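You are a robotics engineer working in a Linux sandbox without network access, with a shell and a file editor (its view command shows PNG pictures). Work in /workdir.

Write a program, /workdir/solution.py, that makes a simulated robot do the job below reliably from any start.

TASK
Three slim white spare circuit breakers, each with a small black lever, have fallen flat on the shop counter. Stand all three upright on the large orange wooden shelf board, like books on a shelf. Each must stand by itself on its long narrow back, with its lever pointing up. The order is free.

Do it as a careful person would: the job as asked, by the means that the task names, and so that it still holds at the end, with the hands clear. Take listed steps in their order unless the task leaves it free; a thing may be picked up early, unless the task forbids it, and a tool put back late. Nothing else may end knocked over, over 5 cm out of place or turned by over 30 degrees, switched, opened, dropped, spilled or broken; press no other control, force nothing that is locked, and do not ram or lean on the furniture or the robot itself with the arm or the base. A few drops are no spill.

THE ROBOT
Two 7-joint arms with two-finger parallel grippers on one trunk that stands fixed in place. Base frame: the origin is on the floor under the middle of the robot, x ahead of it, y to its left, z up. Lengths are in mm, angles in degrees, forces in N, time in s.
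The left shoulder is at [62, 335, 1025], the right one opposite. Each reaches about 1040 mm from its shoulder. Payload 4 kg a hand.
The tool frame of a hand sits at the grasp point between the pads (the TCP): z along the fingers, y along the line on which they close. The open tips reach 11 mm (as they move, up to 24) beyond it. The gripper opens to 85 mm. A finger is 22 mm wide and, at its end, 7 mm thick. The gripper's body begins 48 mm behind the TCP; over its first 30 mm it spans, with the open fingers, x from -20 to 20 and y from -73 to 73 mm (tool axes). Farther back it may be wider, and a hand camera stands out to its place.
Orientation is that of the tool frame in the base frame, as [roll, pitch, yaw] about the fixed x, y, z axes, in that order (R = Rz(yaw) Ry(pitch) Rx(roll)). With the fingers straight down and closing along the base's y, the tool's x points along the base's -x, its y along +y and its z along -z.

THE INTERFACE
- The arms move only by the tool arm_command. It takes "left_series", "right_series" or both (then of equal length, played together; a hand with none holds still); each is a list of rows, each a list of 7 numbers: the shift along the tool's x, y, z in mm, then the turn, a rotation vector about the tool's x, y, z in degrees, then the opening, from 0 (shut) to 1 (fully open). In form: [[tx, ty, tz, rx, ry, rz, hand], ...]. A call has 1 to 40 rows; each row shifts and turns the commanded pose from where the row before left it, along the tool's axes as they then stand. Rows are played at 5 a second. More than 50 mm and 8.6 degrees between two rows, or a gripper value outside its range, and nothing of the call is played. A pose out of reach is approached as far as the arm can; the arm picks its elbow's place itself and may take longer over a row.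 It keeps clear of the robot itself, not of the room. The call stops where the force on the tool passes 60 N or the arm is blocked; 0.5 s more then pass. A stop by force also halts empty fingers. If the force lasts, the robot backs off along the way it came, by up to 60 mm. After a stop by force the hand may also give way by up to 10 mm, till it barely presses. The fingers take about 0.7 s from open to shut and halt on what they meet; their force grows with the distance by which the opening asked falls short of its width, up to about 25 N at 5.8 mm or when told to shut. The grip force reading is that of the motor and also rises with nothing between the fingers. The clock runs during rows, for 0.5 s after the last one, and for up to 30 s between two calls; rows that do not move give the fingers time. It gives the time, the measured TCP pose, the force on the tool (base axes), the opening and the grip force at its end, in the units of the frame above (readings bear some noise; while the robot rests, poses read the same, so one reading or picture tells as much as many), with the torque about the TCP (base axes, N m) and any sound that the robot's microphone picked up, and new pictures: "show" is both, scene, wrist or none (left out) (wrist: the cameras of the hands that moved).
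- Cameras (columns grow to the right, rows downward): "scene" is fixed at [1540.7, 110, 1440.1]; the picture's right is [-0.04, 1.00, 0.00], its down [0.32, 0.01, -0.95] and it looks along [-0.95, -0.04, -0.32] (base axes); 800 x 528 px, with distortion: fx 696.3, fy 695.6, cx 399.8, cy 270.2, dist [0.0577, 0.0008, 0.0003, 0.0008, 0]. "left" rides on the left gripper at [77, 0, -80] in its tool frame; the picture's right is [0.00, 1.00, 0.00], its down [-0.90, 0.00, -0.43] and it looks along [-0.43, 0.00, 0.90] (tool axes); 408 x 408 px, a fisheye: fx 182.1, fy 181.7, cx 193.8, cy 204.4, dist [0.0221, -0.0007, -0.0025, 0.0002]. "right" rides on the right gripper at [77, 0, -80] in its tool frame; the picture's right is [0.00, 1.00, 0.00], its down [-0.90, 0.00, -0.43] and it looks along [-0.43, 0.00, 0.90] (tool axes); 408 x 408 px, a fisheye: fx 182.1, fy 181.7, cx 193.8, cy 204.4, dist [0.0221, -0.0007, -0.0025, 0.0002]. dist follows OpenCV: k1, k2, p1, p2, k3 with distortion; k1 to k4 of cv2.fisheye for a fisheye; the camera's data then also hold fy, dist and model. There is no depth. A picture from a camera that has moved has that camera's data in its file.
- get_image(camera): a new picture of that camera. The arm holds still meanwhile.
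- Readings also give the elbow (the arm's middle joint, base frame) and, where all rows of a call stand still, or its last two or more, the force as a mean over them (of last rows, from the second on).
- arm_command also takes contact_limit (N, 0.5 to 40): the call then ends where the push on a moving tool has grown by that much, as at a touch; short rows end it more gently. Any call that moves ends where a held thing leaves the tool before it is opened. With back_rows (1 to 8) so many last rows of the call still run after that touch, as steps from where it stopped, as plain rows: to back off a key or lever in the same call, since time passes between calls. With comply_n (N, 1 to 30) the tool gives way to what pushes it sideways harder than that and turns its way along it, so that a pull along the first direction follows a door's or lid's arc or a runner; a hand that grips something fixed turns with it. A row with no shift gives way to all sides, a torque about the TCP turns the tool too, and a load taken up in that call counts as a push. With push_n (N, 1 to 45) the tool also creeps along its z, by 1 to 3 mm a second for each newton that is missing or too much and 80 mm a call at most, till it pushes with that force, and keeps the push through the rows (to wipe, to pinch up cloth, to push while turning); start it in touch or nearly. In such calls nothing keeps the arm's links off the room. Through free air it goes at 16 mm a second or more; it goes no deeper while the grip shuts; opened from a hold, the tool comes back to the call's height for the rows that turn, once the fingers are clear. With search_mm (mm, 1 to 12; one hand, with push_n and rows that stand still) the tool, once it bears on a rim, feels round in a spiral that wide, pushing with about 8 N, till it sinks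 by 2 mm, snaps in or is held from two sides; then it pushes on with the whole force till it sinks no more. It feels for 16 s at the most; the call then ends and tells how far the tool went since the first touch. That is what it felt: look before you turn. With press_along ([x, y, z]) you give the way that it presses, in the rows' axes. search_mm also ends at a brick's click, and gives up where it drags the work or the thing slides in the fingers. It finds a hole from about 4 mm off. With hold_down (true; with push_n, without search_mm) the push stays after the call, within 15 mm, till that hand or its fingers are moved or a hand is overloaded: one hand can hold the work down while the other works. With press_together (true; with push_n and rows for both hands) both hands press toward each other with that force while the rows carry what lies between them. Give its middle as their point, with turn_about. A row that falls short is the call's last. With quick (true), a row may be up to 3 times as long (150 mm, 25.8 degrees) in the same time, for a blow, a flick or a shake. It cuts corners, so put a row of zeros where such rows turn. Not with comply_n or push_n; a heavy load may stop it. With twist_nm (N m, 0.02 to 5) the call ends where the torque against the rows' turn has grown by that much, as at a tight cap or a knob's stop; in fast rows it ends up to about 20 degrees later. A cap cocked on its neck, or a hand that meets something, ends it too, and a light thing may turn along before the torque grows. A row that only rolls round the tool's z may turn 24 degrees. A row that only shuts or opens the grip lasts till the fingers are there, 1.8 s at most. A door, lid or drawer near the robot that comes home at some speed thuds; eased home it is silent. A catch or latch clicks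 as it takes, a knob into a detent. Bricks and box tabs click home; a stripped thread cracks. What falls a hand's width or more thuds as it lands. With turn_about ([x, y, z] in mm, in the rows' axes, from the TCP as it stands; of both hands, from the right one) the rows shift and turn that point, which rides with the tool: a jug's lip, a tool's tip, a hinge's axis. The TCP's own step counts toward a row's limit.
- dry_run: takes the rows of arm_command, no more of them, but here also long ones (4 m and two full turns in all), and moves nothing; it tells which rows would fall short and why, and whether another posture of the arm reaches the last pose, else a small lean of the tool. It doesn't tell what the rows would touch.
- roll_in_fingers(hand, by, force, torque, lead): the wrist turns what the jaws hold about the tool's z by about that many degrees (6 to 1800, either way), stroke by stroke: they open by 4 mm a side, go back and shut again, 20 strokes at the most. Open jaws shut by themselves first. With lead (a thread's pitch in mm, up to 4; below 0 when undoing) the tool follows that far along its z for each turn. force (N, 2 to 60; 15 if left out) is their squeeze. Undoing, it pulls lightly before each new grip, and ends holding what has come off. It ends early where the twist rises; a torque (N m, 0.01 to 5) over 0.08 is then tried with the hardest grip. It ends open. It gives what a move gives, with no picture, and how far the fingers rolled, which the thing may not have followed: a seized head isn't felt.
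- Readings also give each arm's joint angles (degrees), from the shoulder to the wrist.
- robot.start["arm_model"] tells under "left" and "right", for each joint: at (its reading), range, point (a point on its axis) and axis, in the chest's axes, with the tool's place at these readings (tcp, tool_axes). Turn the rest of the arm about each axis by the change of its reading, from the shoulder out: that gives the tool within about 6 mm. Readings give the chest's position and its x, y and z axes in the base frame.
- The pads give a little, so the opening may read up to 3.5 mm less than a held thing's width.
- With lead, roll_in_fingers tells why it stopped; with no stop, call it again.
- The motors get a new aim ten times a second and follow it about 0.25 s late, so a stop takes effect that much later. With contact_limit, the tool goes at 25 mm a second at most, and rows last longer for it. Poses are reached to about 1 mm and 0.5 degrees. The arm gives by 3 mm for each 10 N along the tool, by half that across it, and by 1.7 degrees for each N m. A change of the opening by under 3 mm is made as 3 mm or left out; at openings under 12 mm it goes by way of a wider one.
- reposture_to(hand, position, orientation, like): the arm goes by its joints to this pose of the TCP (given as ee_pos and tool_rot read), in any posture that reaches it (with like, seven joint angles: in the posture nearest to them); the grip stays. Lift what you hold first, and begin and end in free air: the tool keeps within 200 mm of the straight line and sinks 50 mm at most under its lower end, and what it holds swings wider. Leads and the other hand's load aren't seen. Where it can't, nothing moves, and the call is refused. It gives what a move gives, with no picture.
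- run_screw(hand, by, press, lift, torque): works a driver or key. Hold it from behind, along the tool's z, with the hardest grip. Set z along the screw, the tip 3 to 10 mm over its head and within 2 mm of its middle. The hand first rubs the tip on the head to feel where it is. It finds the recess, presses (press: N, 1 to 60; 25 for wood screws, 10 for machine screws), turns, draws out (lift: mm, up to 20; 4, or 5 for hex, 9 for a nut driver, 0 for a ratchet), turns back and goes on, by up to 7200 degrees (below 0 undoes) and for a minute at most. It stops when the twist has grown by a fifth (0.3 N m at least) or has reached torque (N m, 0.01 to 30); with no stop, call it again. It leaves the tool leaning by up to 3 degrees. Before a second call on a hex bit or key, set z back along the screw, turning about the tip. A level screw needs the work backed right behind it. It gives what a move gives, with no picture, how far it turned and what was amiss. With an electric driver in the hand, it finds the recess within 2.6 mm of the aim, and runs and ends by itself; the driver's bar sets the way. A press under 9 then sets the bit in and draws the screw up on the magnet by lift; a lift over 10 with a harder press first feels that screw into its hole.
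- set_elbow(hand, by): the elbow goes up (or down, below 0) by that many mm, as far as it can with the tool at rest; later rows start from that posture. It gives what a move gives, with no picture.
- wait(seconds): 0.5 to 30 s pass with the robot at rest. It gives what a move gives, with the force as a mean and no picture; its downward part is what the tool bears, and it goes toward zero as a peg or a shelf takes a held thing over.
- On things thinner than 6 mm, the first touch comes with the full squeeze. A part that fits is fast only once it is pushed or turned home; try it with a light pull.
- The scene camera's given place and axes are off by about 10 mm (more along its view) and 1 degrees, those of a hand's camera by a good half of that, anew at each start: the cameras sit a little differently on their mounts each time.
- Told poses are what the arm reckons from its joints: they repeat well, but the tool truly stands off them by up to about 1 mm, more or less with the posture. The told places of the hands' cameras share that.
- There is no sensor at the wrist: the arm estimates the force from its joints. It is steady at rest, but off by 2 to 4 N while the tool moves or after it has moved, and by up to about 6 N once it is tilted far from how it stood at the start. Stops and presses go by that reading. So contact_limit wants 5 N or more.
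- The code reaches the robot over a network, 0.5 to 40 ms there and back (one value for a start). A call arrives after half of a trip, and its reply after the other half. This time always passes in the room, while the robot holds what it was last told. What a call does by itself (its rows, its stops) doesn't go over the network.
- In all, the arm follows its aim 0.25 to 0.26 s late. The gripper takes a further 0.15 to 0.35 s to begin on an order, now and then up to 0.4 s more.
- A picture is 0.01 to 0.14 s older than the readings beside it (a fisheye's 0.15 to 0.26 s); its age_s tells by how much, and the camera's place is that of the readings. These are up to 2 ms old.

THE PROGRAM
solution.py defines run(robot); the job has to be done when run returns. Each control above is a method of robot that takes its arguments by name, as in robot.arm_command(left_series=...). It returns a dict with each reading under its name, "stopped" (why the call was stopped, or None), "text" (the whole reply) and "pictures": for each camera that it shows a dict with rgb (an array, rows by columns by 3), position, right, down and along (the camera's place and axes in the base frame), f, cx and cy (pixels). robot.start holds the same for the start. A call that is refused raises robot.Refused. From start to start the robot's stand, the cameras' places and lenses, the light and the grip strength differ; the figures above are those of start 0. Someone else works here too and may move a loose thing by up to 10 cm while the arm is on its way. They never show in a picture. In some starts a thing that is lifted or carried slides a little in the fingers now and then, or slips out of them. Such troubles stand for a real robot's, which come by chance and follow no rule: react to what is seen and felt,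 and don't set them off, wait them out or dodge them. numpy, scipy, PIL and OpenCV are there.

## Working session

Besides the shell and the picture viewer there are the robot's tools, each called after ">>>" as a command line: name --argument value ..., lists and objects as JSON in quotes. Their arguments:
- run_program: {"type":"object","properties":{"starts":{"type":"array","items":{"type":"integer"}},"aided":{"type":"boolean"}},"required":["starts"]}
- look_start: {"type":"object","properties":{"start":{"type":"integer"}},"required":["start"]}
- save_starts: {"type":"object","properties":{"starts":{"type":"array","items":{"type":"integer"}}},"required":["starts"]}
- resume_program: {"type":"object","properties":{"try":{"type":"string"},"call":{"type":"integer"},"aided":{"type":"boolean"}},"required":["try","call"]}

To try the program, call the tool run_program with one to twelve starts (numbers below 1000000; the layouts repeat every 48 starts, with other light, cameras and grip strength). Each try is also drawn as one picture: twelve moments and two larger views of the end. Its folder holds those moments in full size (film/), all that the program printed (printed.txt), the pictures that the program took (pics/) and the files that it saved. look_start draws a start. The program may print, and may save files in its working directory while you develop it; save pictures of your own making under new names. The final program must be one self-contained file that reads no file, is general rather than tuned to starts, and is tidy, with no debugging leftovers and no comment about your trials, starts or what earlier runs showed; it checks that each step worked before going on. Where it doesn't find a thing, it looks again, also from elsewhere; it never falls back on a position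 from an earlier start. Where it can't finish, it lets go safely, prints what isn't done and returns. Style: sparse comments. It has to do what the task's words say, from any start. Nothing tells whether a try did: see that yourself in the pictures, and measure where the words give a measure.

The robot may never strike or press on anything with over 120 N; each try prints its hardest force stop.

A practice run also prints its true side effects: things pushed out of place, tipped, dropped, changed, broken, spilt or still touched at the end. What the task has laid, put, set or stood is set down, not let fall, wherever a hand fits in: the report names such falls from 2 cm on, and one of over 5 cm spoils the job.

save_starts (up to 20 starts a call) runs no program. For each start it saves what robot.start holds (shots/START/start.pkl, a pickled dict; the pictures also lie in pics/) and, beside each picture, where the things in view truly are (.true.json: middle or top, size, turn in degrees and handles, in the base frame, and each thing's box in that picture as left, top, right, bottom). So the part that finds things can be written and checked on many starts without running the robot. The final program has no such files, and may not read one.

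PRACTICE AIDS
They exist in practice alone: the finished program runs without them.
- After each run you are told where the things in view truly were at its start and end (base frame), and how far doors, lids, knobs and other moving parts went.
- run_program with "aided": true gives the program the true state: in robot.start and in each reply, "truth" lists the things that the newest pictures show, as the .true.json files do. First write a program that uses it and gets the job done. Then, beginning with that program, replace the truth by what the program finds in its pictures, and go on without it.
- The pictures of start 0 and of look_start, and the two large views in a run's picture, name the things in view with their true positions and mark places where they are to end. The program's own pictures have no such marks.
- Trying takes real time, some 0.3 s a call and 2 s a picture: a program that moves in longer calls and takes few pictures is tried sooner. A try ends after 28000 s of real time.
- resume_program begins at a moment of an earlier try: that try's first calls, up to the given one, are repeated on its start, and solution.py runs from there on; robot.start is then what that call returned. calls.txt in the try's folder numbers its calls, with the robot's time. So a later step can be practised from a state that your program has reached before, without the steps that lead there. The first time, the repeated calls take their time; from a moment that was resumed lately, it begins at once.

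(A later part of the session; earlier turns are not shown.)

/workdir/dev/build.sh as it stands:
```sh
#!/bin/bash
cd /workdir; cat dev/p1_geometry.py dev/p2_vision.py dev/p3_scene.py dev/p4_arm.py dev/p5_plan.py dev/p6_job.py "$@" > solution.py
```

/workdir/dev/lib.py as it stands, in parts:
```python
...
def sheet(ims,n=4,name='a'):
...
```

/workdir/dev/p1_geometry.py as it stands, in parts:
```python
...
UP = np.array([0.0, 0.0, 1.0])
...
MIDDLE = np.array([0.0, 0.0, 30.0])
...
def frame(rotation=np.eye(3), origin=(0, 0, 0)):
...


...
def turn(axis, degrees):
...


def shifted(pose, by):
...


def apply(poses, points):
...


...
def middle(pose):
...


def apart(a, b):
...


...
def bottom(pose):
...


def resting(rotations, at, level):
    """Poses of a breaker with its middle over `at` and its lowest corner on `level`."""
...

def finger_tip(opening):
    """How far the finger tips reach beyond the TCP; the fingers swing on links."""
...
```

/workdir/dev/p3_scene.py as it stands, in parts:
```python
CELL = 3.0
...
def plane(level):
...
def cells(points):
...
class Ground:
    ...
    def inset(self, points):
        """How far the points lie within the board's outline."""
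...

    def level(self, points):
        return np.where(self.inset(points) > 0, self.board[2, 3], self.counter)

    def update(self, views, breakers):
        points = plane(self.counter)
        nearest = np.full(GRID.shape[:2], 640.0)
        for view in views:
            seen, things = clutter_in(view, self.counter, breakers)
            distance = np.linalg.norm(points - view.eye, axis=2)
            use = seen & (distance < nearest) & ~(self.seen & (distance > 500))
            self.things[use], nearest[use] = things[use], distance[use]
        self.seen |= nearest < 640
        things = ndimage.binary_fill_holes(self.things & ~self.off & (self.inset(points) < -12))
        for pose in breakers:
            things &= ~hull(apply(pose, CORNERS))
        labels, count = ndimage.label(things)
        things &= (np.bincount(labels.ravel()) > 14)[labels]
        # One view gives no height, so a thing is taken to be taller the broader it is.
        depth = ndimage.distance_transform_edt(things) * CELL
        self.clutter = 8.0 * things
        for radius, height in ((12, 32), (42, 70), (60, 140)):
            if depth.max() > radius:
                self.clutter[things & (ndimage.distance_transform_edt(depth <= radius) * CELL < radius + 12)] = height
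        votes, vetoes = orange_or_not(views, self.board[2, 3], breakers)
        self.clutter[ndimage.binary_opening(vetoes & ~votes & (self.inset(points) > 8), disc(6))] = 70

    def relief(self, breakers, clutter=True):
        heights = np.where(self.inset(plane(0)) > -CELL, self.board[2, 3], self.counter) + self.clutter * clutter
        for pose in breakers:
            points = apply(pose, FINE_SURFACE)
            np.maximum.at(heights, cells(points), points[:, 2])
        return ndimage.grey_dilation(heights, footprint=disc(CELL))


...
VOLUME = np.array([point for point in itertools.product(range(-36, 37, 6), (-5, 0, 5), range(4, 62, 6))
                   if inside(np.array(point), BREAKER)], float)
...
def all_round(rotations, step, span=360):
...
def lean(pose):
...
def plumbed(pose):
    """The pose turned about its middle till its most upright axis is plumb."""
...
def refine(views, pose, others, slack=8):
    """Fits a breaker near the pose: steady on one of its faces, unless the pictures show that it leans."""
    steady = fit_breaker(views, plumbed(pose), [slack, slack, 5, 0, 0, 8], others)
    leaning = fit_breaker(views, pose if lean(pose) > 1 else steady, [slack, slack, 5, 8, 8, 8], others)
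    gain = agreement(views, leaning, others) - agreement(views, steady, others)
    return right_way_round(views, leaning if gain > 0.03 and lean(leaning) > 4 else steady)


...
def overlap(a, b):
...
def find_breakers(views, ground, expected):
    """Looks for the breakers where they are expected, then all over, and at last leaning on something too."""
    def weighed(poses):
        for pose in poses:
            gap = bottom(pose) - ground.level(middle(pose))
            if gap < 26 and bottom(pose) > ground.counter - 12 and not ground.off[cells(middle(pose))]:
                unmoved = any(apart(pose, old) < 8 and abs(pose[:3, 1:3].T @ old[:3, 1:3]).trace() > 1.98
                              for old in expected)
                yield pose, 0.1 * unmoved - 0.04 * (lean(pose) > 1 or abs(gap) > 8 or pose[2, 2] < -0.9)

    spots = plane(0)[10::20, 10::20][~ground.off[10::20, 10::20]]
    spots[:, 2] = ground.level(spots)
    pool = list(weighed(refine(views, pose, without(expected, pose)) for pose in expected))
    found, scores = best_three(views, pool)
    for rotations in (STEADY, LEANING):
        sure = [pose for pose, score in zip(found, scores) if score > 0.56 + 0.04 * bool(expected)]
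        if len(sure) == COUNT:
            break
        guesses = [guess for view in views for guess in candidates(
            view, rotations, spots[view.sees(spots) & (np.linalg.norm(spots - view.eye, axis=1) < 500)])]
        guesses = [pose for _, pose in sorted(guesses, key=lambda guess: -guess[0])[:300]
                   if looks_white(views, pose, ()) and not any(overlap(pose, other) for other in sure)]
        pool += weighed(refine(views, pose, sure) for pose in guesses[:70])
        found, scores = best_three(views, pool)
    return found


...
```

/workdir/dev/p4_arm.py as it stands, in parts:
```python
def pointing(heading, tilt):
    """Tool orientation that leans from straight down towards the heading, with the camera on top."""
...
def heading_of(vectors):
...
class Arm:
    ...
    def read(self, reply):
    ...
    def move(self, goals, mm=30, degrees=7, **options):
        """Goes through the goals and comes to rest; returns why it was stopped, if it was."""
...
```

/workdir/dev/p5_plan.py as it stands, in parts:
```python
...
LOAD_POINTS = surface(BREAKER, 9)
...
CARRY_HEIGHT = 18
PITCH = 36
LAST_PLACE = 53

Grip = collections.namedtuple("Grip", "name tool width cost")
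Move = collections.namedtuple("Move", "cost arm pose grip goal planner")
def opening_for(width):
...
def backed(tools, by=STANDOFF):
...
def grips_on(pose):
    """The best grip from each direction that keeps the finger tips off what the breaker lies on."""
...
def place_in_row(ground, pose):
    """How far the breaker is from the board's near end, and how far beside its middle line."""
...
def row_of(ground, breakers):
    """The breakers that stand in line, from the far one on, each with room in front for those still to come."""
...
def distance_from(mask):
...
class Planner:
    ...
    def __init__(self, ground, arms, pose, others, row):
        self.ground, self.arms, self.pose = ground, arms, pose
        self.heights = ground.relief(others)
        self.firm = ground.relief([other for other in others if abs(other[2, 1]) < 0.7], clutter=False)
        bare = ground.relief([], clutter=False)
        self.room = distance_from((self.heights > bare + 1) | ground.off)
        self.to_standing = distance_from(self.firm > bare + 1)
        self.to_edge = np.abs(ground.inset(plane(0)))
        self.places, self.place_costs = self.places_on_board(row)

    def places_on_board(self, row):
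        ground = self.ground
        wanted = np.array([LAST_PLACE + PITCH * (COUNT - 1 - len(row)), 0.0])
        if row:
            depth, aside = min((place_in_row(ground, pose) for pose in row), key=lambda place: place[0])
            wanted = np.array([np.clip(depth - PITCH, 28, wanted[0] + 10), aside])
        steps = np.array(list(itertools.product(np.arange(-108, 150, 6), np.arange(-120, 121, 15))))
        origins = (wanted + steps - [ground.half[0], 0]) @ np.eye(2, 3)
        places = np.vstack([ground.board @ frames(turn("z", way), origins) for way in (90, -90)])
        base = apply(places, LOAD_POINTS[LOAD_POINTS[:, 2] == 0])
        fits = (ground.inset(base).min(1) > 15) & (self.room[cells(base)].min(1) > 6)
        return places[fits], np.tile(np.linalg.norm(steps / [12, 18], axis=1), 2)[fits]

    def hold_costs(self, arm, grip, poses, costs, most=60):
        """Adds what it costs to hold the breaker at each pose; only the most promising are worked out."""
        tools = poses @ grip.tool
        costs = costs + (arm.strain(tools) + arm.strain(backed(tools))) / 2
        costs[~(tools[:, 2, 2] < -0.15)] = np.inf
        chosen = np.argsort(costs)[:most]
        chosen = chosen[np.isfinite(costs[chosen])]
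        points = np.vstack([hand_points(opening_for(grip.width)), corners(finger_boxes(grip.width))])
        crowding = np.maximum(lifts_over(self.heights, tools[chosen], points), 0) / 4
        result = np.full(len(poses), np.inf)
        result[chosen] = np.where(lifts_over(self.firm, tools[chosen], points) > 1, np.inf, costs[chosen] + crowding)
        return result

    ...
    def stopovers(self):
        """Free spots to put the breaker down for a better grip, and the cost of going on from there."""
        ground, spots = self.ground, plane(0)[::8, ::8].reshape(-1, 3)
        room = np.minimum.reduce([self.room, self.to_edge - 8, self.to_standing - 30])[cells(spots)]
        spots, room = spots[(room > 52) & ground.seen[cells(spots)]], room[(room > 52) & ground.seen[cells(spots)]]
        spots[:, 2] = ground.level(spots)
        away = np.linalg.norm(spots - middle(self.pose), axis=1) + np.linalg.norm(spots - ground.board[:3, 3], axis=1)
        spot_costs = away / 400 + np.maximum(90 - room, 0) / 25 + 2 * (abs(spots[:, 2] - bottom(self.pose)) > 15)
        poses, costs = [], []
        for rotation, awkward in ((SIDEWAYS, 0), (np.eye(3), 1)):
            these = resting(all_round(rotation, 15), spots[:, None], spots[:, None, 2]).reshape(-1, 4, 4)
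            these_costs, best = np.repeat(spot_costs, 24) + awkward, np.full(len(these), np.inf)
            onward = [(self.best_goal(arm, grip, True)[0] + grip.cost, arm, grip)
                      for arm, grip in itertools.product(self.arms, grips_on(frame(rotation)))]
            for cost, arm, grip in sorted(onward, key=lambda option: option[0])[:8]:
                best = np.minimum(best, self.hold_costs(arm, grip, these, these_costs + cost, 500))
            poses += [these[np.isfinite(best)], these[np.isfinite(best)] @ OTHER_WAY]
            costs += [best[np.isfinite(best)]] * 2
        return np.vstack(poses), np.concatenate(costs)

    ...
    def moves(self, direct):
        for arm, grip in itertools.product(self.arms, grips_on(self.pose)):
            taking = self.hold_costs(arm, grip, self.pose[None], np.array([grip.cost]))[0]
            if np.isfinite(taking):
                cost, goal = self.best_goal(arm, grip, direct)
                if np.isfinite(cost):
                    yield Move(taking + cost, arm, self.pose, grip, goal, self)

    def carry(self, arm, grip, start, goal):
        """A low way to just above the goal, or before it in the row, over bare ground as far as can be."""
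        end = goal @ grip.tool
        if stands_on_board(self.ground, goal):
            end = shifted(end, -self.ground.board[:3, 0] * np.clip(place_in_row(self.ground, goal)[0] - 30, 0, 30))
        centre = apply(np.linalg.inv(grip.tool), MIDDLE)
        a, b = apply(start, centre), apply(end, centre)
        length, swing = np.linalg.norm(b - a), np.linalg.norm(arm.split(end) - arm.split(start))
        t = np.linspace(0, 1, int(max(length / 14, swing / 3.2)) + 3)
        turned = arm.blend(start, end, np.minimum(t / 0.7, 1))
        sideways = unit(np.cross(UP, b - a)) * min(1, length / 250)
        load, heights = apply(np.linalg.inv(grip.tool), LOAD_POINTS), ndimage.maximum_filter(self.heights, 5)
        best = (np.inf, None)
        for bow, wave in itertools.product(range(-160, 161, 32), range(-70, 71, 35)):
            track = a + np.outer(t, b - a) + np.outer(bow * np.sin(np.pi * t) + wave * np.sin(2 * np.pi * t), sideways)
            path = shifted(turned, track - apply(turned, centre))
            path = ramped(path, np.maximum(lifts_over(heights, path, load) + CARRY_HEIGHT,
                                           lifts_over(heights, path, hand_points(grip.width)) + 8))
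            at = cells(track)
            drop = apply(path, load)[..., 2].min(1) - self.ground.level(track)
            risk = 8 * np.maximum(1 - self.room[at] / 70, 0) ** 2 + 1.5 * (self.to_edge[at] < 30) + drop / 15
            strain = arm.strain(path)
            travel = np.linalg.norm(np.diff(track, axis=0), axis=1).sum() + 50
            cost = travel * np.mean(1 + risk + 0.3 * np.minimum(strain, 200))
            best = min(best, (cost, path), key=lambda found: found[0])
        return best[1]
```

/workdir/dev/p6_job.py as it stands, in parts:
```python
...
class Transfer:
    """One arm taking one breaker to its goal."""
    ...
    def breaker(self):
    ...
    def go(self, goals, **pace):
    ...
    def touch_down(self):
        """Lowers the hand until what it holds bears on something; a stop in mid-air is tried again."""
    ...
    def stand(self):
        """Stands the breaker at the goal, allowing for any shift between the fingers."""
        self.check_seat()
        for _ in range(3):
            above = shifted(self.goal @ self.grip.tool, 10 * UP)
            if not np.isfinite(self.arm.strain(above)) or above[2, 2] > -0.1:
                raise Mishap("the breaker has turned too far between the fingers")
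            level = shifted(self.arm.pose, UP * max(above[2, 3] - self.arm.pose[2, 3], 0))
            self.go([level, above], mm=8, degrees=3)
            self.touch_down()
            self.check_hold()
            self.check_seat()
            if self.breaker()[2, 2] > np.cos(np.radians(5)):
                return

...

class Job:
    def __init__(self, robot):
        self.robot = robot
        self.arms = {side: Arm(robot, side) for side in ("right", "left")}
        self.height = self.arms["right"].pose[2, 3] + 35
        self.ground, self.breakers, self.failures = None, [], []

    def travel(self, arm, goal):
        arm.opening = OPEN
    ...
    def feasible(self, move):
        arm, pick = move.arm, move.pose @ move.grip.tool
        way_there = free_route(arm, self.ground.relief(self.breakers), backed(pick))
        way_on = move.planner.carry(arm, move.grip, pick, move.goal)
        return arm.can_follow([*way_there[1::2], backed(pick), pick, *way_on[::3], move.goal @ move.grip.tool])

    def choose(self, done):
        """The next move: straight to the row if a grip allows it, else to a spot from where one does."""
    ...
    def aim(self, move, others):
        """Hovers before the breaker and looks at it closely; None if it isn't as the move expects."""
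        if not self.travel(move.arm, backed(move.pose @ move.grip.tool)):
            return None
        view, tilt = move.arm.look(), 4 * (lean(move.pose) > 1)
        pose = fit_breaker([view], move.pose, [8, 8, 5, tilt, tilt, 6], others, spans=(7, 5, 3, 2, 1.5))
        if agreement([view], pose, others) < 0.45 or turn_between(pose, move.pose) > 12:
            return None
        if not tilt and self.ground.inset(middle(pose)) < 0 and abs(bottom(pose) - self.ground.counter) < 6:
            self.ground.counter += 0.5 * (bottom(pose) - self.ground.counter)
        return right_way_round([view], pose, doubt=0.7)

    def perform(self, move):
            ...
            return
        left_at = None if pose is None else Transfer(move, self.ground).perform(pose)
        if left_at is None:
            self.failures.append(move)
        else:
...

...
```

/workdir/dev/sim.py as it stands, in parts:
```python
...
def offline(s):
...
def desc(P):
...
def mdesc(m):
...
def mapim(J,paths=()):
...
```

```bash
cd /workdir && python - <<'E'
def edit(p,*pairs):
    s=open(p).read()
    for a,b in pairs:
        if isinstance(a,tuple):
            i=s.index(a[0]); j=s.index(a[1],i) if a[1] else len(s); s=s[:i]+b+s[j:]
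        else:
            assert a in s,(p,a); s=s.replace(a,b)
    open(p,'w').write(s)
import inspect
open('dev/edit.py','w').write('''def edit(p,*pairs):
    p='/workdir/dev/'+p; s=open(p).read()
    for a,b in pairs:
        if isinstance(a,tuple):
            i=s.index(a[0]); j=s.index(a[1],i) if a[1] else len(s); s=s[:i]+b+s[j:]
        else:
            assert a in s,(p,a); s=s.replace(a,b)
    open(p,'w').write(s)
''')
edit('dev/p3_scene.py',
('''    def level(self, points):
        return np.where(self.inset(points) > 0, self.board[2, 3], self.counter)
''','''    def level(self, points, margin=0):
        return np.where(self.inset(points) > margin, self.board[2, 3], self.counter)

    def gap_under(self, pose):
        points = apply(pose, VOLUME)
        return (points[:, 2] - self.level(points, 3)).min() - 4
'''),
('''            distance = np.linalg.norm(points - view.eye, axis=2)
''','''            share = (view.eye[2] - self.board[2, 3]) / (view.eye[2] - self.counter)
            seen &= (self.inset(view.eye + share * (points - view.eye)) < -8) | (self.inset(points) > 0)
            distance = np.linalg.norm(points - view.eye, axis=2)
'''),
("        heights = np.where(self.inset(plane(0)) > -CELL, self.board[2, 3], self.counter) + self.clutter * clutter","        heights = self.level(plane(0), -CELL) + self.clutter * clutter"),
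(("    def weighed(poses):","    pool = list(weighed"),'''    def weighed(poses):
        for pose in poses:
            gap = ground.gap_under(pose)
            if -12 < gap < 26 and not ground.off[cells(middle(pose))]:
                unusual = lean(pose) > 1 or abs(gap) > 8 or pose[2, 2] < -0.9
                unmoved = any(apart(pose, old) < 8 and abs(pose[:3, 1:3].T @ old[:3, 1:3]).trace() > 1.98
                              for old in expected)
                yield pose, -0.04 if unusual else 0.1 * unmoved

    spots = plane(ground.counter)[10::20, 10::20][~ground.off[10::20, 10::20]]
    on_board = spots[ground.inset(spots) > -40] + UP * (ground.board[2, 3] - ground.counter)
    spots = np.vstack([spots[ground.inset(spots) < 40], on_board])
'''))
edit('dev/p5_plan.py',
("PITCH = 36\nLAST_PLACE = 53","PITCH = 32\nLAST_PLACE = 66"),
('''        self.to_edge = np.abs(ground.inset(plane(0)))
''','''        self.to_edge = np.abs(ground.inset(plane(0)))
        to_small = distance_from((ground.clutter > 0) & (ground.clutter < 10))
        self.risk = 8 * np.maximum(1 - self.room / 70, 0) ** 2 + 12 * np.maximum(1 - to_small / 100, 0) ** 2
'''),
("(self.room[cells(base)].min(1) > 6)","(self.room[cells(base)].min(1) > 4)"),
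("points), 0) / 4\n","points), 0) / 2.5\n"),
('''        spot_costs = away / 400 +''','''        line = middle(self.pose) + np.linspace(0, 1, 12)[:, None, None] * (spots - middle(self.pose))
        away += self.risk[cells(line)].mean(0) * np.linalg.norm(spots - middle(self.pose), axis=1)
        spot_costs = away / 400 +'''),
("np.clip(place_in_row(self.ground, goal)[0] - 30, 0, 30))","np.clip(place_in_row(self.ground, goal)[0] - 30, 0, 18))"),
("risk = 8 * np.maximum(1 - self.room[at] / 70, 0) ** 2 + 1.5","risk = self.risk[at] + 1.5"),
('''    def carry(self, arm''','''    def slide_goals(self):
        """Where the breaker can slide to in a straight line, and what that and gripping it there cost."""
        ground, shifts = self.ground, np.outer(np.arange(0, 161, 10), [1, 0, 0])
        tracks = middle(self.pose) + shifts @ all_round(np.eye(3), 15).swapaxes(1, 2)
        level = min((ground.counter, ground.board[2, 3]), key=lambda height: abs(height - bottom(self.pose)))
        poses = resting(plumbed(self.pose)[:3, :3], tracks, level)
        blocked = (np.abs(self.heights - level) > 1)[cells(apply(poses, LOAD_POINTS))].mean(-1)
        free = (np.maximum.accumulate(blocked, 1) < blocked[0, 0] + 0.01) & (blocked == 0) & (shifts[:, 0] > 25)
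        free &= ~ground.off[cells(tracks)]
        costs = (np.cumsum(blocked, 1) + shifts[:, 0] / 100 + self.risk[cells(tracks)] / 2)[free]
        poses, gripping = poses[free], np.full(free.sum(), np.inf)
        for arm, grip in itertools.product(self.arms, grips_on(poses[0]) if free.any() else ()):
            gripping = np.minimum(gripping, self.hold_costs(arm, grip, poses, costs + grip.cost))
        return poses, gripping

    def slides(self):
        """Moves that draw a lying breaker out of a tight spot under the finger tips."""
        if abs(self.pose[2, 1]) < 0.7:
            return
        goals, costs = self.slide_goals()
        top = apply(self.pose, MIDDLE + [0, 9 * np.sign(self.pose[2, 1]), 0])
        for arm, aside, tilt in itertools.product(self.arms, (0, -30, 30, -60, 60), (15, 30, 45, 60)):
            rotation = pointing(heading_of(top - arm.shoulder) + aside, tilt)
            tool = frame(rotation, top + UP - rotation @ [-11, 0, finger_tip(opening_for(0))])
            grip = Grip(("slide", aside, tilt), np.linalg.inv(self.pose) @ tool, 0, 5 + abs(tilt - 35) / 60)
            pressing = self.hold_costs(arm, grip, self.pose[None], np.array([grip.cost]))[0]
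            ends = shifted(self.pose, (middle(goals) - middle(self.pose)) * [1, 1, 0])
            totals = self.hold_costs(arm, grip, ends, costs + pressing)
            if np.isfinite(totals).any():
                yield Move(totals.min(), arm, self.pose, grip, ends[totals.argmin()], self)

    def carry(self, arm'''),
('''                    yield Move(taking + cost, arm, self.pose, grip, goal, self)
''','''                    yield Move(taking + cost, arm, self.pose, grip, goal, self)
        if not direct:
            yield from self.slides()
'''))
edit('dev/p6_job.py',
(("            level = shifted(self.arm.pose","            self.touch_down()"),'''            rise = above[2, 3] - self.arm.pose[2, 3]
            self.go([shifted(self.arm.pose, UP * max(rise, 0)), shifted(above, UP * max(-rise, 0)), above],
                    mm=8, degrees=3)
'''),
('''class Job:''','''class Slide(Transfer):
    """One arm drawing one breaker along under its finger tips."""

    def perform(self, pose):
        arm, press = self.arm, pose @ self.grip.tool
        arm.opening = opening_for(0)
        arm.move(shifted(press, 14 * UP), mm=8)
        self.touch(press)
        way = (middle(self.goal) - middle(pose)) * [1, 1, 0]
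        arm.move(shifted(arm.pose, way), mm=6, push_n=6, press_along=(-UP @ press[:3, :3]).tolist())
        left_at = self.breaker()
        arm.move([shifted(arm.pose, 15 * UP), shifted(backed(arm.pose, 30), 15 * UP)], mm=8)
        return left_at


class Job:'''),
("        self.touch(press)\n","        arm.move(shifted(press, -8 * UP), mm=2, contact_limit=5)\n"),
("        way_on = move.planner.carry(arm, move.grip, pick, move.goal)\n","        way_on = move.planner.carry(arm, move.grip, pick, move.goal) if move.grip.width else []\n"),
(("        if not tilt and self.ground.inset","        return right_way_round"),""),
("        left_at = None if pose is None else Transfer(move, self.ground).perform(pose)\n","        action = Transfer if move.grip.width else Slide\n        left_at = None if pose is None else action(move, self.ground).perform(pose)\n"))
E
dev/build.sh; cat > dev/t17.py <<'E'
exec(open('dev/sim.py').read())
J,V=offline(0); G=J.ground
def up(depth,aside=0): return G.board@frame(turn('z',90),[depth-G.half[0],aside,0])
def flat(x,y,h,z=1060,sign=1):
    H=turn('z',h)[:,0]; return resting(np.c_[np.cross(sign*UP,H),sign*UP,H],np.array([x,y,0.]),z)
row=[up(130),up(98)]; ims=[]
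edge=resting(turn('z',80)@turn('y',-30)@turn('z',-80)@flat(0,0,80)[:3,:3],np.array([750,50,0.]),1060)
for B in [flat(823,53,11),flat(840,80,50),flat(830,70,140),flat(860,100,-40),flat(624,20,78),flat(634,90,100),flat(725,27,-164),edge,flat(760,10,20),flat(690,190,-130,1092),flat(770,180,50,1092),flat(700,-130,80),flat(520,-200,30),flat(640,-420,-90),up(9)]:
    J.breakers=row+[B]; print('case',desc(B))
    for k in range(4):
        done=row_of(G,J.breakers)
        if len(done)==3: break
        t0=time.time(); m=J.choose(done); t1=time.time()
        if m is None: print('   no move'); break
        P=m.planner.carry(m.arm,m.grip,m.pose@m.grip.tool,m.goal)@np.linalg.inv(m.grip.tool) if m.grip.width else np.array([shifted(m.pose,t*(m.goal-m.pose)[:3,3]) for t in np.linspace(0,1,9)])
        print('  ',mdesc(m),'%.0fs'%(t1-t0))
        if k==0: im=mapim(J,[middle(P)]).copy(); paths=[]; b0=list(J.breakers)
        paths.append(middle(P))
        J.breakers=[b for b in J.breakers if not overlap(b,m.pose)]+[m.goal]
    J.breakers=b0; ims.append(mapim(J,paths))
sheet(ims,5)
E
python dev/t17.py
```

```text
case flat+ [ 823   53 1069] 11
   12.1 left w0 q5.2 tilt 45>45 cam 0.7>0.7 | flat+ [ 823   53 1069] 11 > flat+ [ 808   27 1069] 11 3s
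   12.3 left w0 q5.2 tilt 45>45 cam 0.7>0.7 | flat+ [ 808   27 1069] 11 > flat+ [ 829   48 1069] 11 2s
   12.1 left w0 q5.2 tilt 45>45 cam 0.7>0.7 | flat+ [ 829   48 1069] 11 > flat+ [ 808   27 1069] 11 2s
   12.3 left w0 q5.2 tilt 45>45 cam 0.7>0.7 | flat+ [ 808   27 1069] 11 > flat+ [ 829   48 1069] 11 2s
case flat+ [ 840   80 1069] 50
   10.6 left w0 q5.2 tilt 45>45 cam 0.7>0.7 | flat+ [ 840   80 1069] 50 > flat+ [ 830   41 1069] 50 0s
   10.6 left w0 q5.2 tilt 45>45 cam 0.7>0.7 | flat+ [ 830   41 1069] 50 > flat+ [ 859   49 1069] 50 2s
   10.6 left w0 q5.2 tilt 45>45 cam 0.7>0.7 | flat+ [ 859   49 1069] 50 > flat+ [ 830   41 1069] 50 2s
   10.6 left w0 q5.2 tilt 45>45 cam 0.7>0.7 | flat+ [ 830   41 1069] 50 > flat+ [ 859   49 1069] 50 2s
case flat+ [ 830   70 1069] 140
   10.5 left w0 q5.2 tilt 45>45 cam 0.7>0.7 | flat+ [ 830   70 1069] 140 > flat+ [ 845   44 1069] 140 2s
   5.7 left w44 q1.3 tilt 45>45 cam 0.7>-0.7 | flat+ [ 845   44 1069] 140 > up+ [ 714  207 1122] -130 0s
case flat+ [ 860  100 1069] -40
   11.3 left w0 q5.2 tilt 45>45 cam 0.7>0.7 | flat+ [ 860  100 1069] -40 > flat+ [ 844   42 1069] -40 1s
   11.2 left w0 q5.2 tilt 45>45 cam 0.7>0.7 | flat+ [ 844   42 1069] -40 > flat+ [ 815   34 1069] -40 2s
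   11.0 left w0 q5.2 tilt 45>45 cam 0.7>0.7 | flat+ [ 815   34 1069] -40 > flat+ [ 844   42 1069] -40 2s
   11.2 left w0 q5.2 tilt 45>45 cam 0.7>0.7 | flat+ [ 844   42 1069] -40 > flat+ [ 815   34 1069] -40 2s
case flat+ [ 624   20 1069] 78
   6.1 left w44 q1.3 tilt 45>45 cam 0.7>-0.7 | flat+ [ 624   20 1069] 78 > up+ [ 714  207 1122] -130 0s
case flat+ [ 634   90 1069] 100
   12.9 right w0 q5.1 tilt 30>30 cam 0.5>0.5 | flat+ [ 634   90 1069] 100 > flat+ [ 573   55 1069] 100 2s
   6.3 left w44 q1.3 tilt 30>60 cam 0.5>-0.9 | flat+ [ 573   55 1069] 100 > up+ [ 714  207 1122] -130 0s
case flat+ [ 725   27 1069] -164
   12.3 left w0 q5.2 tilt 45>45 cam 0.7>0.7 | flat+ [ 725   27 1069] -164 > flat+ [ 815   27 1069] -164 2s
   6.0 left w44 q1.3 tilt 45>45 cam 0.7>-0.7 | flat+ [ 815   27 1069] -164 > up+ [ 714  207 1122] -130 0s
case flat+ [ 750   50 1083] 80
   12.1 left w0 q5.2 tilt 45>45 cam 0.7>0.7 | flat+ [ 750   50 1083] 80 > flat+ [ 860   50 1083] 80 2s
   10.6 left w0 q5.4 tilt 60>60 cam 0.9>0.9 | flat+ [ 860   50 1083] 80 > flat+ [ 900   50 1083] 80 0s
   10.5 left w0 q5.4 tilt 60>60 cam 0.9>0.9 | flat+ [ 900   50 1083] 80 > flat+ [ 921   71 1083] 80 0s
   10.5 left w0 q5.4 tilt 60>60 cam 0.9>0.9 | flat+ [ 921   71 1083] 80 > flat+ [ 900   50 1083] 80 0s
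case flat+ [ 760   10 1069] 20
   11.8 right w0 q5.2 tilt 45>45 cam 0.7>0.7 | flat+ [ 760   10 1069] 20 > flat+ [ 789   18 1069] 20 2s
   11.9 left w0 q5.2 tilt 45>45 cam 0.7>0.7 | flat+ [ 789   18 1069] 20 > flat+ [ 815   33 1069] 20 2s
   11.7 left w0 q5.2 tilt 45>45 cam 0.7>0.7 | flat+ [ 815   33 1069] 20 > flat+ [ 789   18 1069] 20 1s
   11.9 left w0 q5.2 tilt 45>45 cam 0.7>0.7 | flat+ [ 789   18 1069] 20 > flat+ [ 815   33 1069] 20 2s
case flat+ [ 690  190 1101] -130
   1.7 left w44 q1.3 tilt 45>45 cam -0.7>0.7 | flat+ [ 690  190 1101] -130 > up+ [ 714  207 1122] -130 0s
case flat+ [ 770  180 1101] 50
   13.4 left w45 q2.5 tilt 30>30 cam 0.5>0.5 | flat+ [ 770  180 1101] 50 > flat+ [ 642  432 1069] 120 2s
   5.4 left w44 q1.3 tilt 30>60 cam -0.5>0.9 | flat+ [ 642  432 1069] 120 > up+ [ 714  207 1122] -130 0s
case flat+ [ 700 -130 1069] 80
   10.7 right w0 q5.1 tilt 30>30 cam 0.5>0.5 | flat+ [ 700 -130 1069] 80 > flat+ [ 684 -188 1069] 80 2s
   8.8 right w65 q0.8 tilt 60>60 cam 0.9>0.9 | flat+ [ 684 -188 1069] 80 > flat+ [ 666 -216 1069] 135 2s
   5.3 right w44 q1.3 tilt 30>60 cam -0.5>0.9 | flat+ [ 666 -216 1069] 135 > up+ [ 714  207 1122] -130 0s
case flat+ [ 520 -200 1069] 30
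   9.5 right w65 q0.7 tilt 15>15 cam 0.3>0.3 | flat+ [ 520 -200 1069] 30 > flat+ [ 618 -192 1069] 135 2s
   5.3 right w44 q1.3 tilt 30>60 cam -0.5>0.9 | flat+ [ 618 -192 1069] 135 > up+ [ 714  207 1122] -130 0s
case flat+ [ 640 -420 1069] -90
   46.9 right w0 q5.3 tilt 15>15 cam 0.3>0.3 | flat+ [ 640 -420 1069] -90 > flat+ [ 640 -340 1069] -90 2s
   8.7 right w65 q0.7 tilt 15>15 cam 0.3>0.3 | flat+ [ 640 -340 1069] -90 > flat+ [ 642 -216 1069] -105 2s
   5.3 right w44 q1.3 tilt 30>60 cam -0.5>0.9 | flat+ [ 642 -216 1069] -105 > up+ [ 714  207 1122] -130 0s
case up+ [ 677  164 1122] -130
   1.0 right w44 q1.0 tilt 60>60 cam 0.9>0.9 | up+ [ 677  164 1122] -130 > up+ [ 714  207 1122] -130 0s
```

View /workdir/view/a.png

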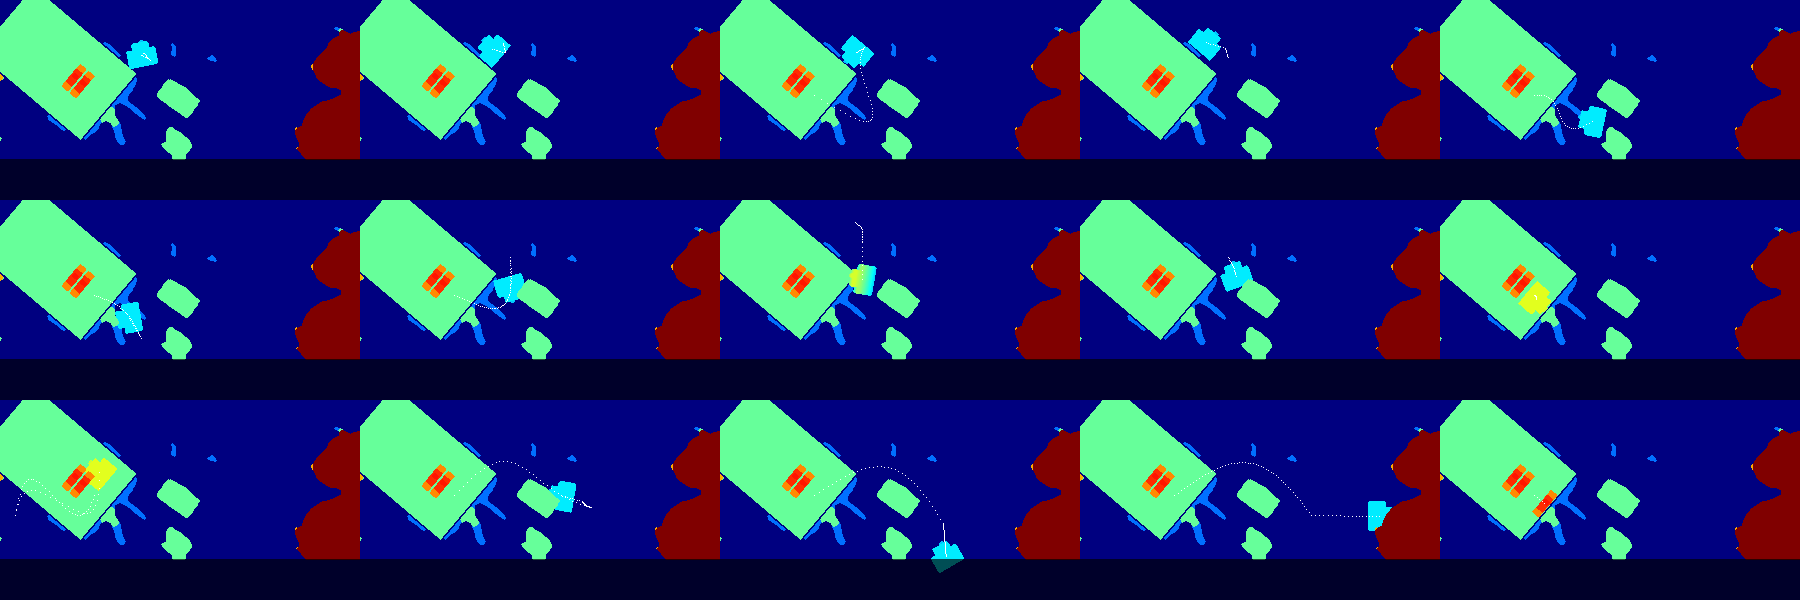

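```bash
cd /workdir && ls . dev && wc -l dev/p*.py && cat dev/p1_geometry.py dev/p2_vision.py
```

```text
.:
dev
pics
runs
shots
solution.py
start0
view

dev:
build.sh
data8.pkl
debug.py
dims.py
drops.py
edit.py
exp_drag.py
fing0.py
fing1.py
gather.py
handview.py
kin.py
lib.py
mounts.pkl
mounts.py
mounts2.pkl
mounts3.pkl
moved.py
ov.py
p1_geometry.py
p2_vision.py
p3_scene.py
p4_arm.py
p5_plan.py
p6_job.py
pool_009_start0.pkl
pool_009_start3.pkl
prototype.py
sheet.py
show.sh
sim.py
summary.py
t0.py
t1.py
t10.py
t11.py
t12.py
t13.py
t14.py
t15.py
t16.py
t17.py
t2.py
t3.py
t4.py
t5.py
t6.py
t7.py
t8.py
t9.py
t_cal.py
  143 dev/p1_geometry.py
  188 dev/p2_vision.py
  325 dev/p3_scene.py
  118 dev/p4_arm.py
  250 dev/p5_plan.py
  263 dev/p6_job.py
   92 dev/prototype.py
 1379 total
"""Stand three circuit breakers upright, side by side, on the shelf board.

Lengths are in mm, angles in degrees, poses are 4x4 matrices in the base frame.
"""
import collections
import contextlib
import functools
import itertools

import cv2
import numpy as np
from scipy import ndimage
from scipy.spatial.transform import Rotation

UP = np.array([0.0, 0.0, 1.0])
COUNT = 3

# Breaker frame: origin in the middle of its back, x along it, y across it, z towards the lever.
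BREAKER = np.array([[[-40, -9, 0], [40, 9, 45]],
                    [[-22, -9, 45], [22, 9, 65]],
                    [[-9.5, -5.5, 65], [-2.5, 5.5, 71]]], float)
MIDDLE = np.array([0.0, 0.0, 30.0])

OPEN = 85.0
DOWN = np.diag([1.0, -1.0, -1.0])


def frame(rotation=np.eye(3), origin=(0, 0, 0)):
    pose = np.eye(4)
    pose[:3, :3], pose[:3, 3] = rotation, origin
    return pose


def frames(rotations, origins):
    poses = np.zeros(np.broadcast_shapes(np.shape(rotations)[:-2], np.shape(origins)[:-1]) + (4, 4))
    poses[..., :3, :3], poses[..., :3, 3], poses[..., 3, 3] = rotations, origins, 1
    return poses


def turn(axis, degrees):
    return Rotation.from_euler(axis, degrees, degrees=True).as_matrix()


def shifted(pose, by):
    return frames(pose[..., :3, :3], pose[..., :3, 3] + by)


def apply(poses, points):
    origins = poses[..., :3, 3]
    return points @ poses[..., :3, :3].swapaxes(-1, -2) + (origins if np.ndim(points) == 1 else origins[..., None, :])


def nudge(vector):
    return frame(Rotation.from_rotvec(vector[3:], degrees=True).as_matrix(), vector[:3])


def unit(vectors):
    return vectors / (np.linalg.norm(vectors, axis=-1, keepdims=True) + 1e-12)


def without(poses, *unwanted):
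    return [pose for pose in poses if not any(pose is other for other in unwanted)]


def turn_between(a, b):
    return np.degrees(Rotation.from_matrix(a[:3, :3].T @ b[:3, :3]).magnitude())


def middle(pose):
    return apply(pose, MIDDLE)


def apart(a, b):
    return np.linalg.norm(middle(a) - middle(b))


def corners(boxes):
    return np.array([corner for box in boxes for corner in itertools.product(*np.transpose(box))])


def surface(boxes, step):
    """Points all over the faces of the boxes."""
    points = []
    for low, high in boxes:
        ticks = [np.linspace(a, b, int(np.ceil((b - a) / step)) + 1) for a, b in zip(low, high)]
        grid = np.stack(np.meshgrid(*ticks), -1).reshape(-1, 3)
        points.append(grid[((grid == low) | (grid == high)).any(1)])
    return np.vstack(points)


def inside(points, boxes, margin=0.0):
    points = points[..., None, :]
    return ((points > boxes[:, 0] - margin) & (points < boxes[:, 1] + margin)).all(-1).any(-1)


def entry(eye, rays, boxes):
    """How many ray lengths from the eye each ray first meets one of the boxes."""
    rays = np.where(np.abs(rays) < 1e-9, 1e-9, rays)
    first = np.inf
    for low, high in boxes:
        a, b = (low - eye) / rays, (high - eye) / rays
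        enter, leave = np.minimum(a, b).max(-1), np.maximum(a, b).min(-1)
        first = np.where((enter < leave) & (leave > 0), np.minimum(first, enter), first)
    return first


CORNERS = corners(BREAKER)


def bottom(pose):
    return apply(pose, CORNERS)[:, 2].min()


def resting(rotations, at, level):
    """Poses of a breaker with its middle over `at` and its lowest corner on `level`."""
    poses = frames(rotations, np.asarray(at)[..., :2] @ np.eye(2, 3) - rotations @ MIDDLE)
    poses[..., 2, 3] = level - (rotations[..., 2, :] @ CORNERS.T).min(-1)
    return poses


def finger_tip(opening):
    """How far the finger tips reach beyond the TCP; the fingers swing on links."""
    return 11 + 0.95 * (np.sqrt(57.2 ** 2 - (opening / 2 - 4.9) ** 2) - 43.1)


def finger_boxes(opening):
    half, tip = opening / 2, finger_tip(opening)
    one = np.array([[[-11, half, tip - 38], [11, half + 7, tip]],
                    [[-9, half + 7, tip - 40], [9, half + 14, tip - 6]],
                    [[-20, half, tip - 56], [20, half + 31, tip - 37]],
                    [[-20, half / 2 + 3, -85], [20, half + 31, tip - 56]]])
    other = one.copy()
    other[:, :, 1] = -one[:, ::-1, 1]
    return np.vstack([one, other, [[[-20, -30, -85], [20, 30, -50]]]])


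@functools.cache
def hand_points(opening):
    wrist = [[[-46, -34, -260], [46, 34, -82]], [[-34, -46, -260], [34, 46, -82]]]
    cameras = [[[45, -16, -112], [93, 16, -72]], [[35, -45, -152], [90, 45, -125]]]
    return np.vstack([surface(finger_boxes(opening), 11), surface(np.array(wrist + cameras, float), 24)])


def breaker_edges():
    """Samples on the breaker's edges: point, the normals of both faces there, and whether it is white."""
    samples = []
    for part, (low, high) in enumerate(BREAKER):
        for axis in range(3):
            i, j = [k for k in range(3) if k != axis]
            count = max(2, int((high[axis] - low[axis]) / 4.4))
            for si, sj, t in itertools.product((-1, 1), (-1, 1), (np.arange(count) + 0.5) / count):
                a, b = si * np.eye(3)[i], sj * np.eye(3)[j]
                point = (low + high) / 2 + (a + b) * ((high - low) / 2 - 0.2)
                point[axis] = low[axis] + t * (high[axis] - low[axis])
                if not inside(point, np.delete(BREAKER, part, 0), 0.5):
                    samples.append((point, a, b, part < 2))
    return [np.array(column) for column in zip(*samples)]


def finger_edges():
    """Samples on the open fingers: point, edge direction and the way to the brighter side."""
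    x, y, z = np.eye(3)
    samples = []
    for side in (-1, 1):
        samples += [([-10.2, 42.6 * side, t], z, -x) for t in np.linspace(-22, 4, 8)]
        samples += [([t, 42.6 * side, 9.3], x, z) for t in np.linspace(-8, 7, 5)]
        samples += [([11, t * side, 7.1], y, z) for t in (43.5, 45, 46.5)]
        for hole, t in itertools.product(([17.1, 31.0, -58.0], [17.1, 25.2, -64.9]), np.arange(6) * np.pi / 3):
            out = y * np.cos(t) + z * np.sin(t)
            samples.append((np.multiply(hole, [1, side, 1]) + 0.95 * out, np.cross(x, out), out))
    return [np.array(column, float) for column in zip(*samples)]


EDGE_POINTS, EDGE_A, EDGE_B, EDGE_WHITE = breaker_edges()
CORE = BREAKER + [[0.6], [-0.6]]


def lookup(image, pixels):
    pixels = np.asarray(pixels, np.float32)
    maps = pixels.reshape(-1, pixels.shape[-2], 2)
    return cv2.remap(image, maps, None, cv2.INTER_LINEAR).reshape(pixels.shape[:-1] + image.shape[2:])


def edge_match(direction, normal, outline=True):
    """How well the picture's slope suits an edge; an outline should be brighter on the side of its normal."""
    along = (direction * normal).sum(-1)
    across = np.abs(direction[..., 0] * normal[..., 1] - direction[..., 1] * normal[..., 0])
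    return np.maximum(along, -along * np.where(outline, 0.6, 1)) - across


class View:
    """One picture of a hand's fisheye camera."""

    def __init__(self, picture, tool, mount, opening):
        self.picture, self.tool = picture, tool
        self.camera = tool @ mount
        self.eye = self.camera[:3, 3]
        self.focal, self.centre = np.array([picture["f"], picture["fy"]]), np.array([picture["cx"], picture["cy"]])
        self.rgb = picture["rgb"].astype(np.float32)
        # Without red, white stands out against the orange board as well.
        grey = cv2.GaussianBlur(self.rgb[..., 1:].mean(2), (0, 0), 0.8)
        self.grey = grey / np.percentile(grey[60:260, 60:340], 75)
        self.slope = np.dstack(np.gradient(self.grey)[::-1]) / 0.012
        self.direction = self.slope / (np.linalg.norm(self.slope, axis=2, keepdims=True) + 1)
        self.depth = self.finger_depth(mount, opening)

    def bend(self, theta):
        return theta * np.polyval([*self.picture["dist"][::-1], 1], np.minimum(theta, 1.4) ** 2)

    def finger_depth(self, mount, opening):
        """How far each pixel sees before it meets the hand; nowhere beyond the lens's rim."""
        flat = (np.dstack(np.indices(self.grey.shape)[::-1]) - self.centre) / self.focal
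        bent, thetas = np.linalg.norm(flat, axis=2), np.linspace(0, 1.4, 50)
        theta = np.interp(bent, self.bend(thetas), thetas)[..., None]
        rays = np.dstack([unit(flat) * np.sin(theta), np.cos(theta)]) @ mount[:3, :3].T
        depth = np.minimum(entry(mount[:3, 3], rays, finger_boxes(opening)), 9999) * (bent < 1.07)
        return cv2.erode(depth.astype(np.float32), np.ones((3, 3)))

    def project(self, points):
        local = (points - self.eye) @ self.camera[:3, :3]
        radius = np.hypot(local[..., 0], local[..., 1]) + 1e-9
        bent = self.bend(np.arctan2(radius, local[..., 2]))
        return local[..., :2] * (bent / radius)[..., None] * self.focal + self.centre

    def sees(self, points, others=()):
        columns, rows = np.moveaxis(np.clip(self.project(points) + 0.5, 0, len(self.depth) - 1).astype(int), -1, 0)
        seen = np.linalg.norm(points - self.eye, axis=-1) < self.depth[rows, columns]
        for pose in others:
            rays = (points - self.eye) @ pose[:3, :3]
            seen &= entry(apply(np.linalg.inv(pose), self.eye), rays, BREAKER) > 0.995
        return seen

    def normals(self, points, along, brighter):
        """Pixels of edge samples, the picture's normals there towards the brighter side, and pixels per mm."""
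        pixels = self.project(points)
        tangent = (self.project(points + 0.1 * along) - pixels) * 10
        normal = unit(tangent[..., ::-1] * [-1, 1])
        side = ((self.project(points + 0.1 * brighter) - pixels) * normal).sum(-1, keepdims=True)
        return pixels, normal * np.where(side < 0, -1, 1), np.linalg.norm(tangent, axis=-1)

    def outlines(self, poses, others=()):
        """For poses of a breaker: edge points, pixels, normals, weights (0 if unseen), and outline or crease."""
        to_world = poses[..., :3, :3].swapaxes(-1, -2)
        eye = (self.eye - poses[..., None, :3, 3]) @ poses[..., :3, :3]
        sight = unit(eye - EDGE_POINTS)
        see_a, see_b = (sight * EDGE_A).sum(-1) > 0.1, (sight * EDGE_B).sum(-1) > 0.1
        inward = np.where(see_a[..., None], -EDGE_B, -EDGE_A) * np.where(EDGE_WHITE, 1, -1)[:, None]
        points = apply(poses, EDGE_POINTS)
        seen = (see_a | see_b) & (entry(eye, EDGE_POINTS - eye, CORE) > 0.995) & self.sees(points, others)
        pixels, normal, scale = self.normals(points, np.cross(EDGE_A, EDGE_B) @ to_world, inward @ to_world)
        outline = see_a != see_b
        return points, pixels, normal, seen * scale * np.where(outline, 1.0, 0.6 * EDGE_WHITE), outline

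    def support(self, poses, others=()):
        """For poses of a breaker: how much of its edges the picture bears out, and how much it should show."""
        _, pixels, normal, weight, outline = self.outlines(poses, others)
        best = np.zeros(weight.shape)
        for step in (-0.7, 0, 0.7):
            best = np.maximum(best, edge_match(lookup(self.direction, pixels + step * normal), normal, outline))
        return np.array([(best * weight).sum(-1), weight.sum(-1)])

    def offsets(self, pixels, normal, outline, span):
        """How far along its normal the picture's edge lies from each sample, and how clear that edge is."""
        steps = np.arange(-span, span + 0.01, 0.2)
        slope = (lookup(self.slope, pixels[:, None] + steps[:, None] * normal[:, None]) * normal[:, None]).sum(-1)
        slope = np.maximum(slope, -slope * np.where(outline, 0.3, 1)[:, None])
        peak = np.zeros(slope.shape, bool)
        peak[:, 1:-1] = (slope[:, 1:-1] >= slope[:, :-2]) & (slope[:, 1:-1] >= slope[:, 2:])
        strength = peak * slope / (slope + 2)
        pick = (strength * np.exp(-0.5 * (steps / span) ** 2)).argmax(1)
        return steps[pick], strength[np.arange(len(pick)), pick]


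def fit(views, edges, pose, axes, sigma, spans):
    """Moves a model onto the edges in the views; sigma tells how freely it shifts along and turns about the axes."""
    change, back, sigma = np.zeros(6), np.linalg.inv(axes), np.maximum(sigma, 1e-4)
    for span in spans:
        moved = axes @ nudge(change) @ back
        probes = np.array([axes @ nudge(change + 0.05 * e) @ back @ np.linalg.inv(moved) for e in np.eye(6)])
        parts = []
        for view in views:
            columns = edges(view, moved @ pose)
            points, pixels, normal, weight, outline = [column[columns[3] > 0] for column in columns]
            if len(points) >= 8:
                miss, strength = view.offsets(pixels, normal, outline, span)
                jacobian = ((view.project(apply(probes, points)) - pixels) * normal).sum(-1).T / 0.05
                parts.append((miss, strength * weight / weight.mean(), jacobian))
        if not parts:
            break
        miss, trust, jacobian = map(np.concatenate, zip(*parts))
        step = np.zeros(6)
        for _ in range(5):
            weight = 4 * trust / (1 + ((miss - jacobian @ step) / (0.2 + 0.2 * span)) ** 2)
            step = np.linalg.solve(jacobian.T @ (weight[:, None] * jacobian) + np.diag(sigma ** -2.0),
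                                   jacobian.T @ (weight * miss) - change / sigma ** 2)
        change += step
    return axes @ nudge(change) @ back @ pose


def fit_breaker(views, pose, sigma, others=(), axes=None, spans=(4, 3, 2, 1.5)):
    axes = frame(origin=middle(pose)) if axes is None else axes
    return fit(views, lambda view, at: view.outlines(at, others), pose, axes, sigma, spans)


def agreement(views, poses, others=()):
    """How well the pictures bear out each pose of a breaker, from 0 to 1."""
    found, expected = sum(view.support(poses, others) for view in views)
    return found / (expected + 1)


def calibrate(pictures, told):
    """The camera's true pose in the tool frame, from the open fingers in its own pictures."""
    view = View(dict(pictures[0], rgb=np.mean([p["rgb"] for p in pictures], 0)), np.eye(4), told, OPEN)
    points, along, brighter = finger_edges()
    every = np.ones(len(points))

    def edges(_, at):
        moved = apply(at, points)
        return (moved, *view.normals(moved, along, brighter)[:2], every, every > 0)

    def score(at):
        _, pixels, normal, _, _ = edges(view, at)
        return (lookup(view.direction, pixels) * normal).sum(-1).mean(-1)

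    across = np.arange(-16.8, 17, 1.4)
    shifts = frames(np.eye(3), list(itertools.product(across, across, np.arange(-28, 28.1, 1.4))))
    fits = np.array([fit([view], edges, shift, told, [8, 8, 8, 0.8, 0.8, 0.8], (3, 3, 2, 2, 1.5, 1))
                     for shift in shifts[np.argsort(-score(shifts))[:8]]])
    return np.linalg.inv(fits[score(fits).argmax()]) @ told
```

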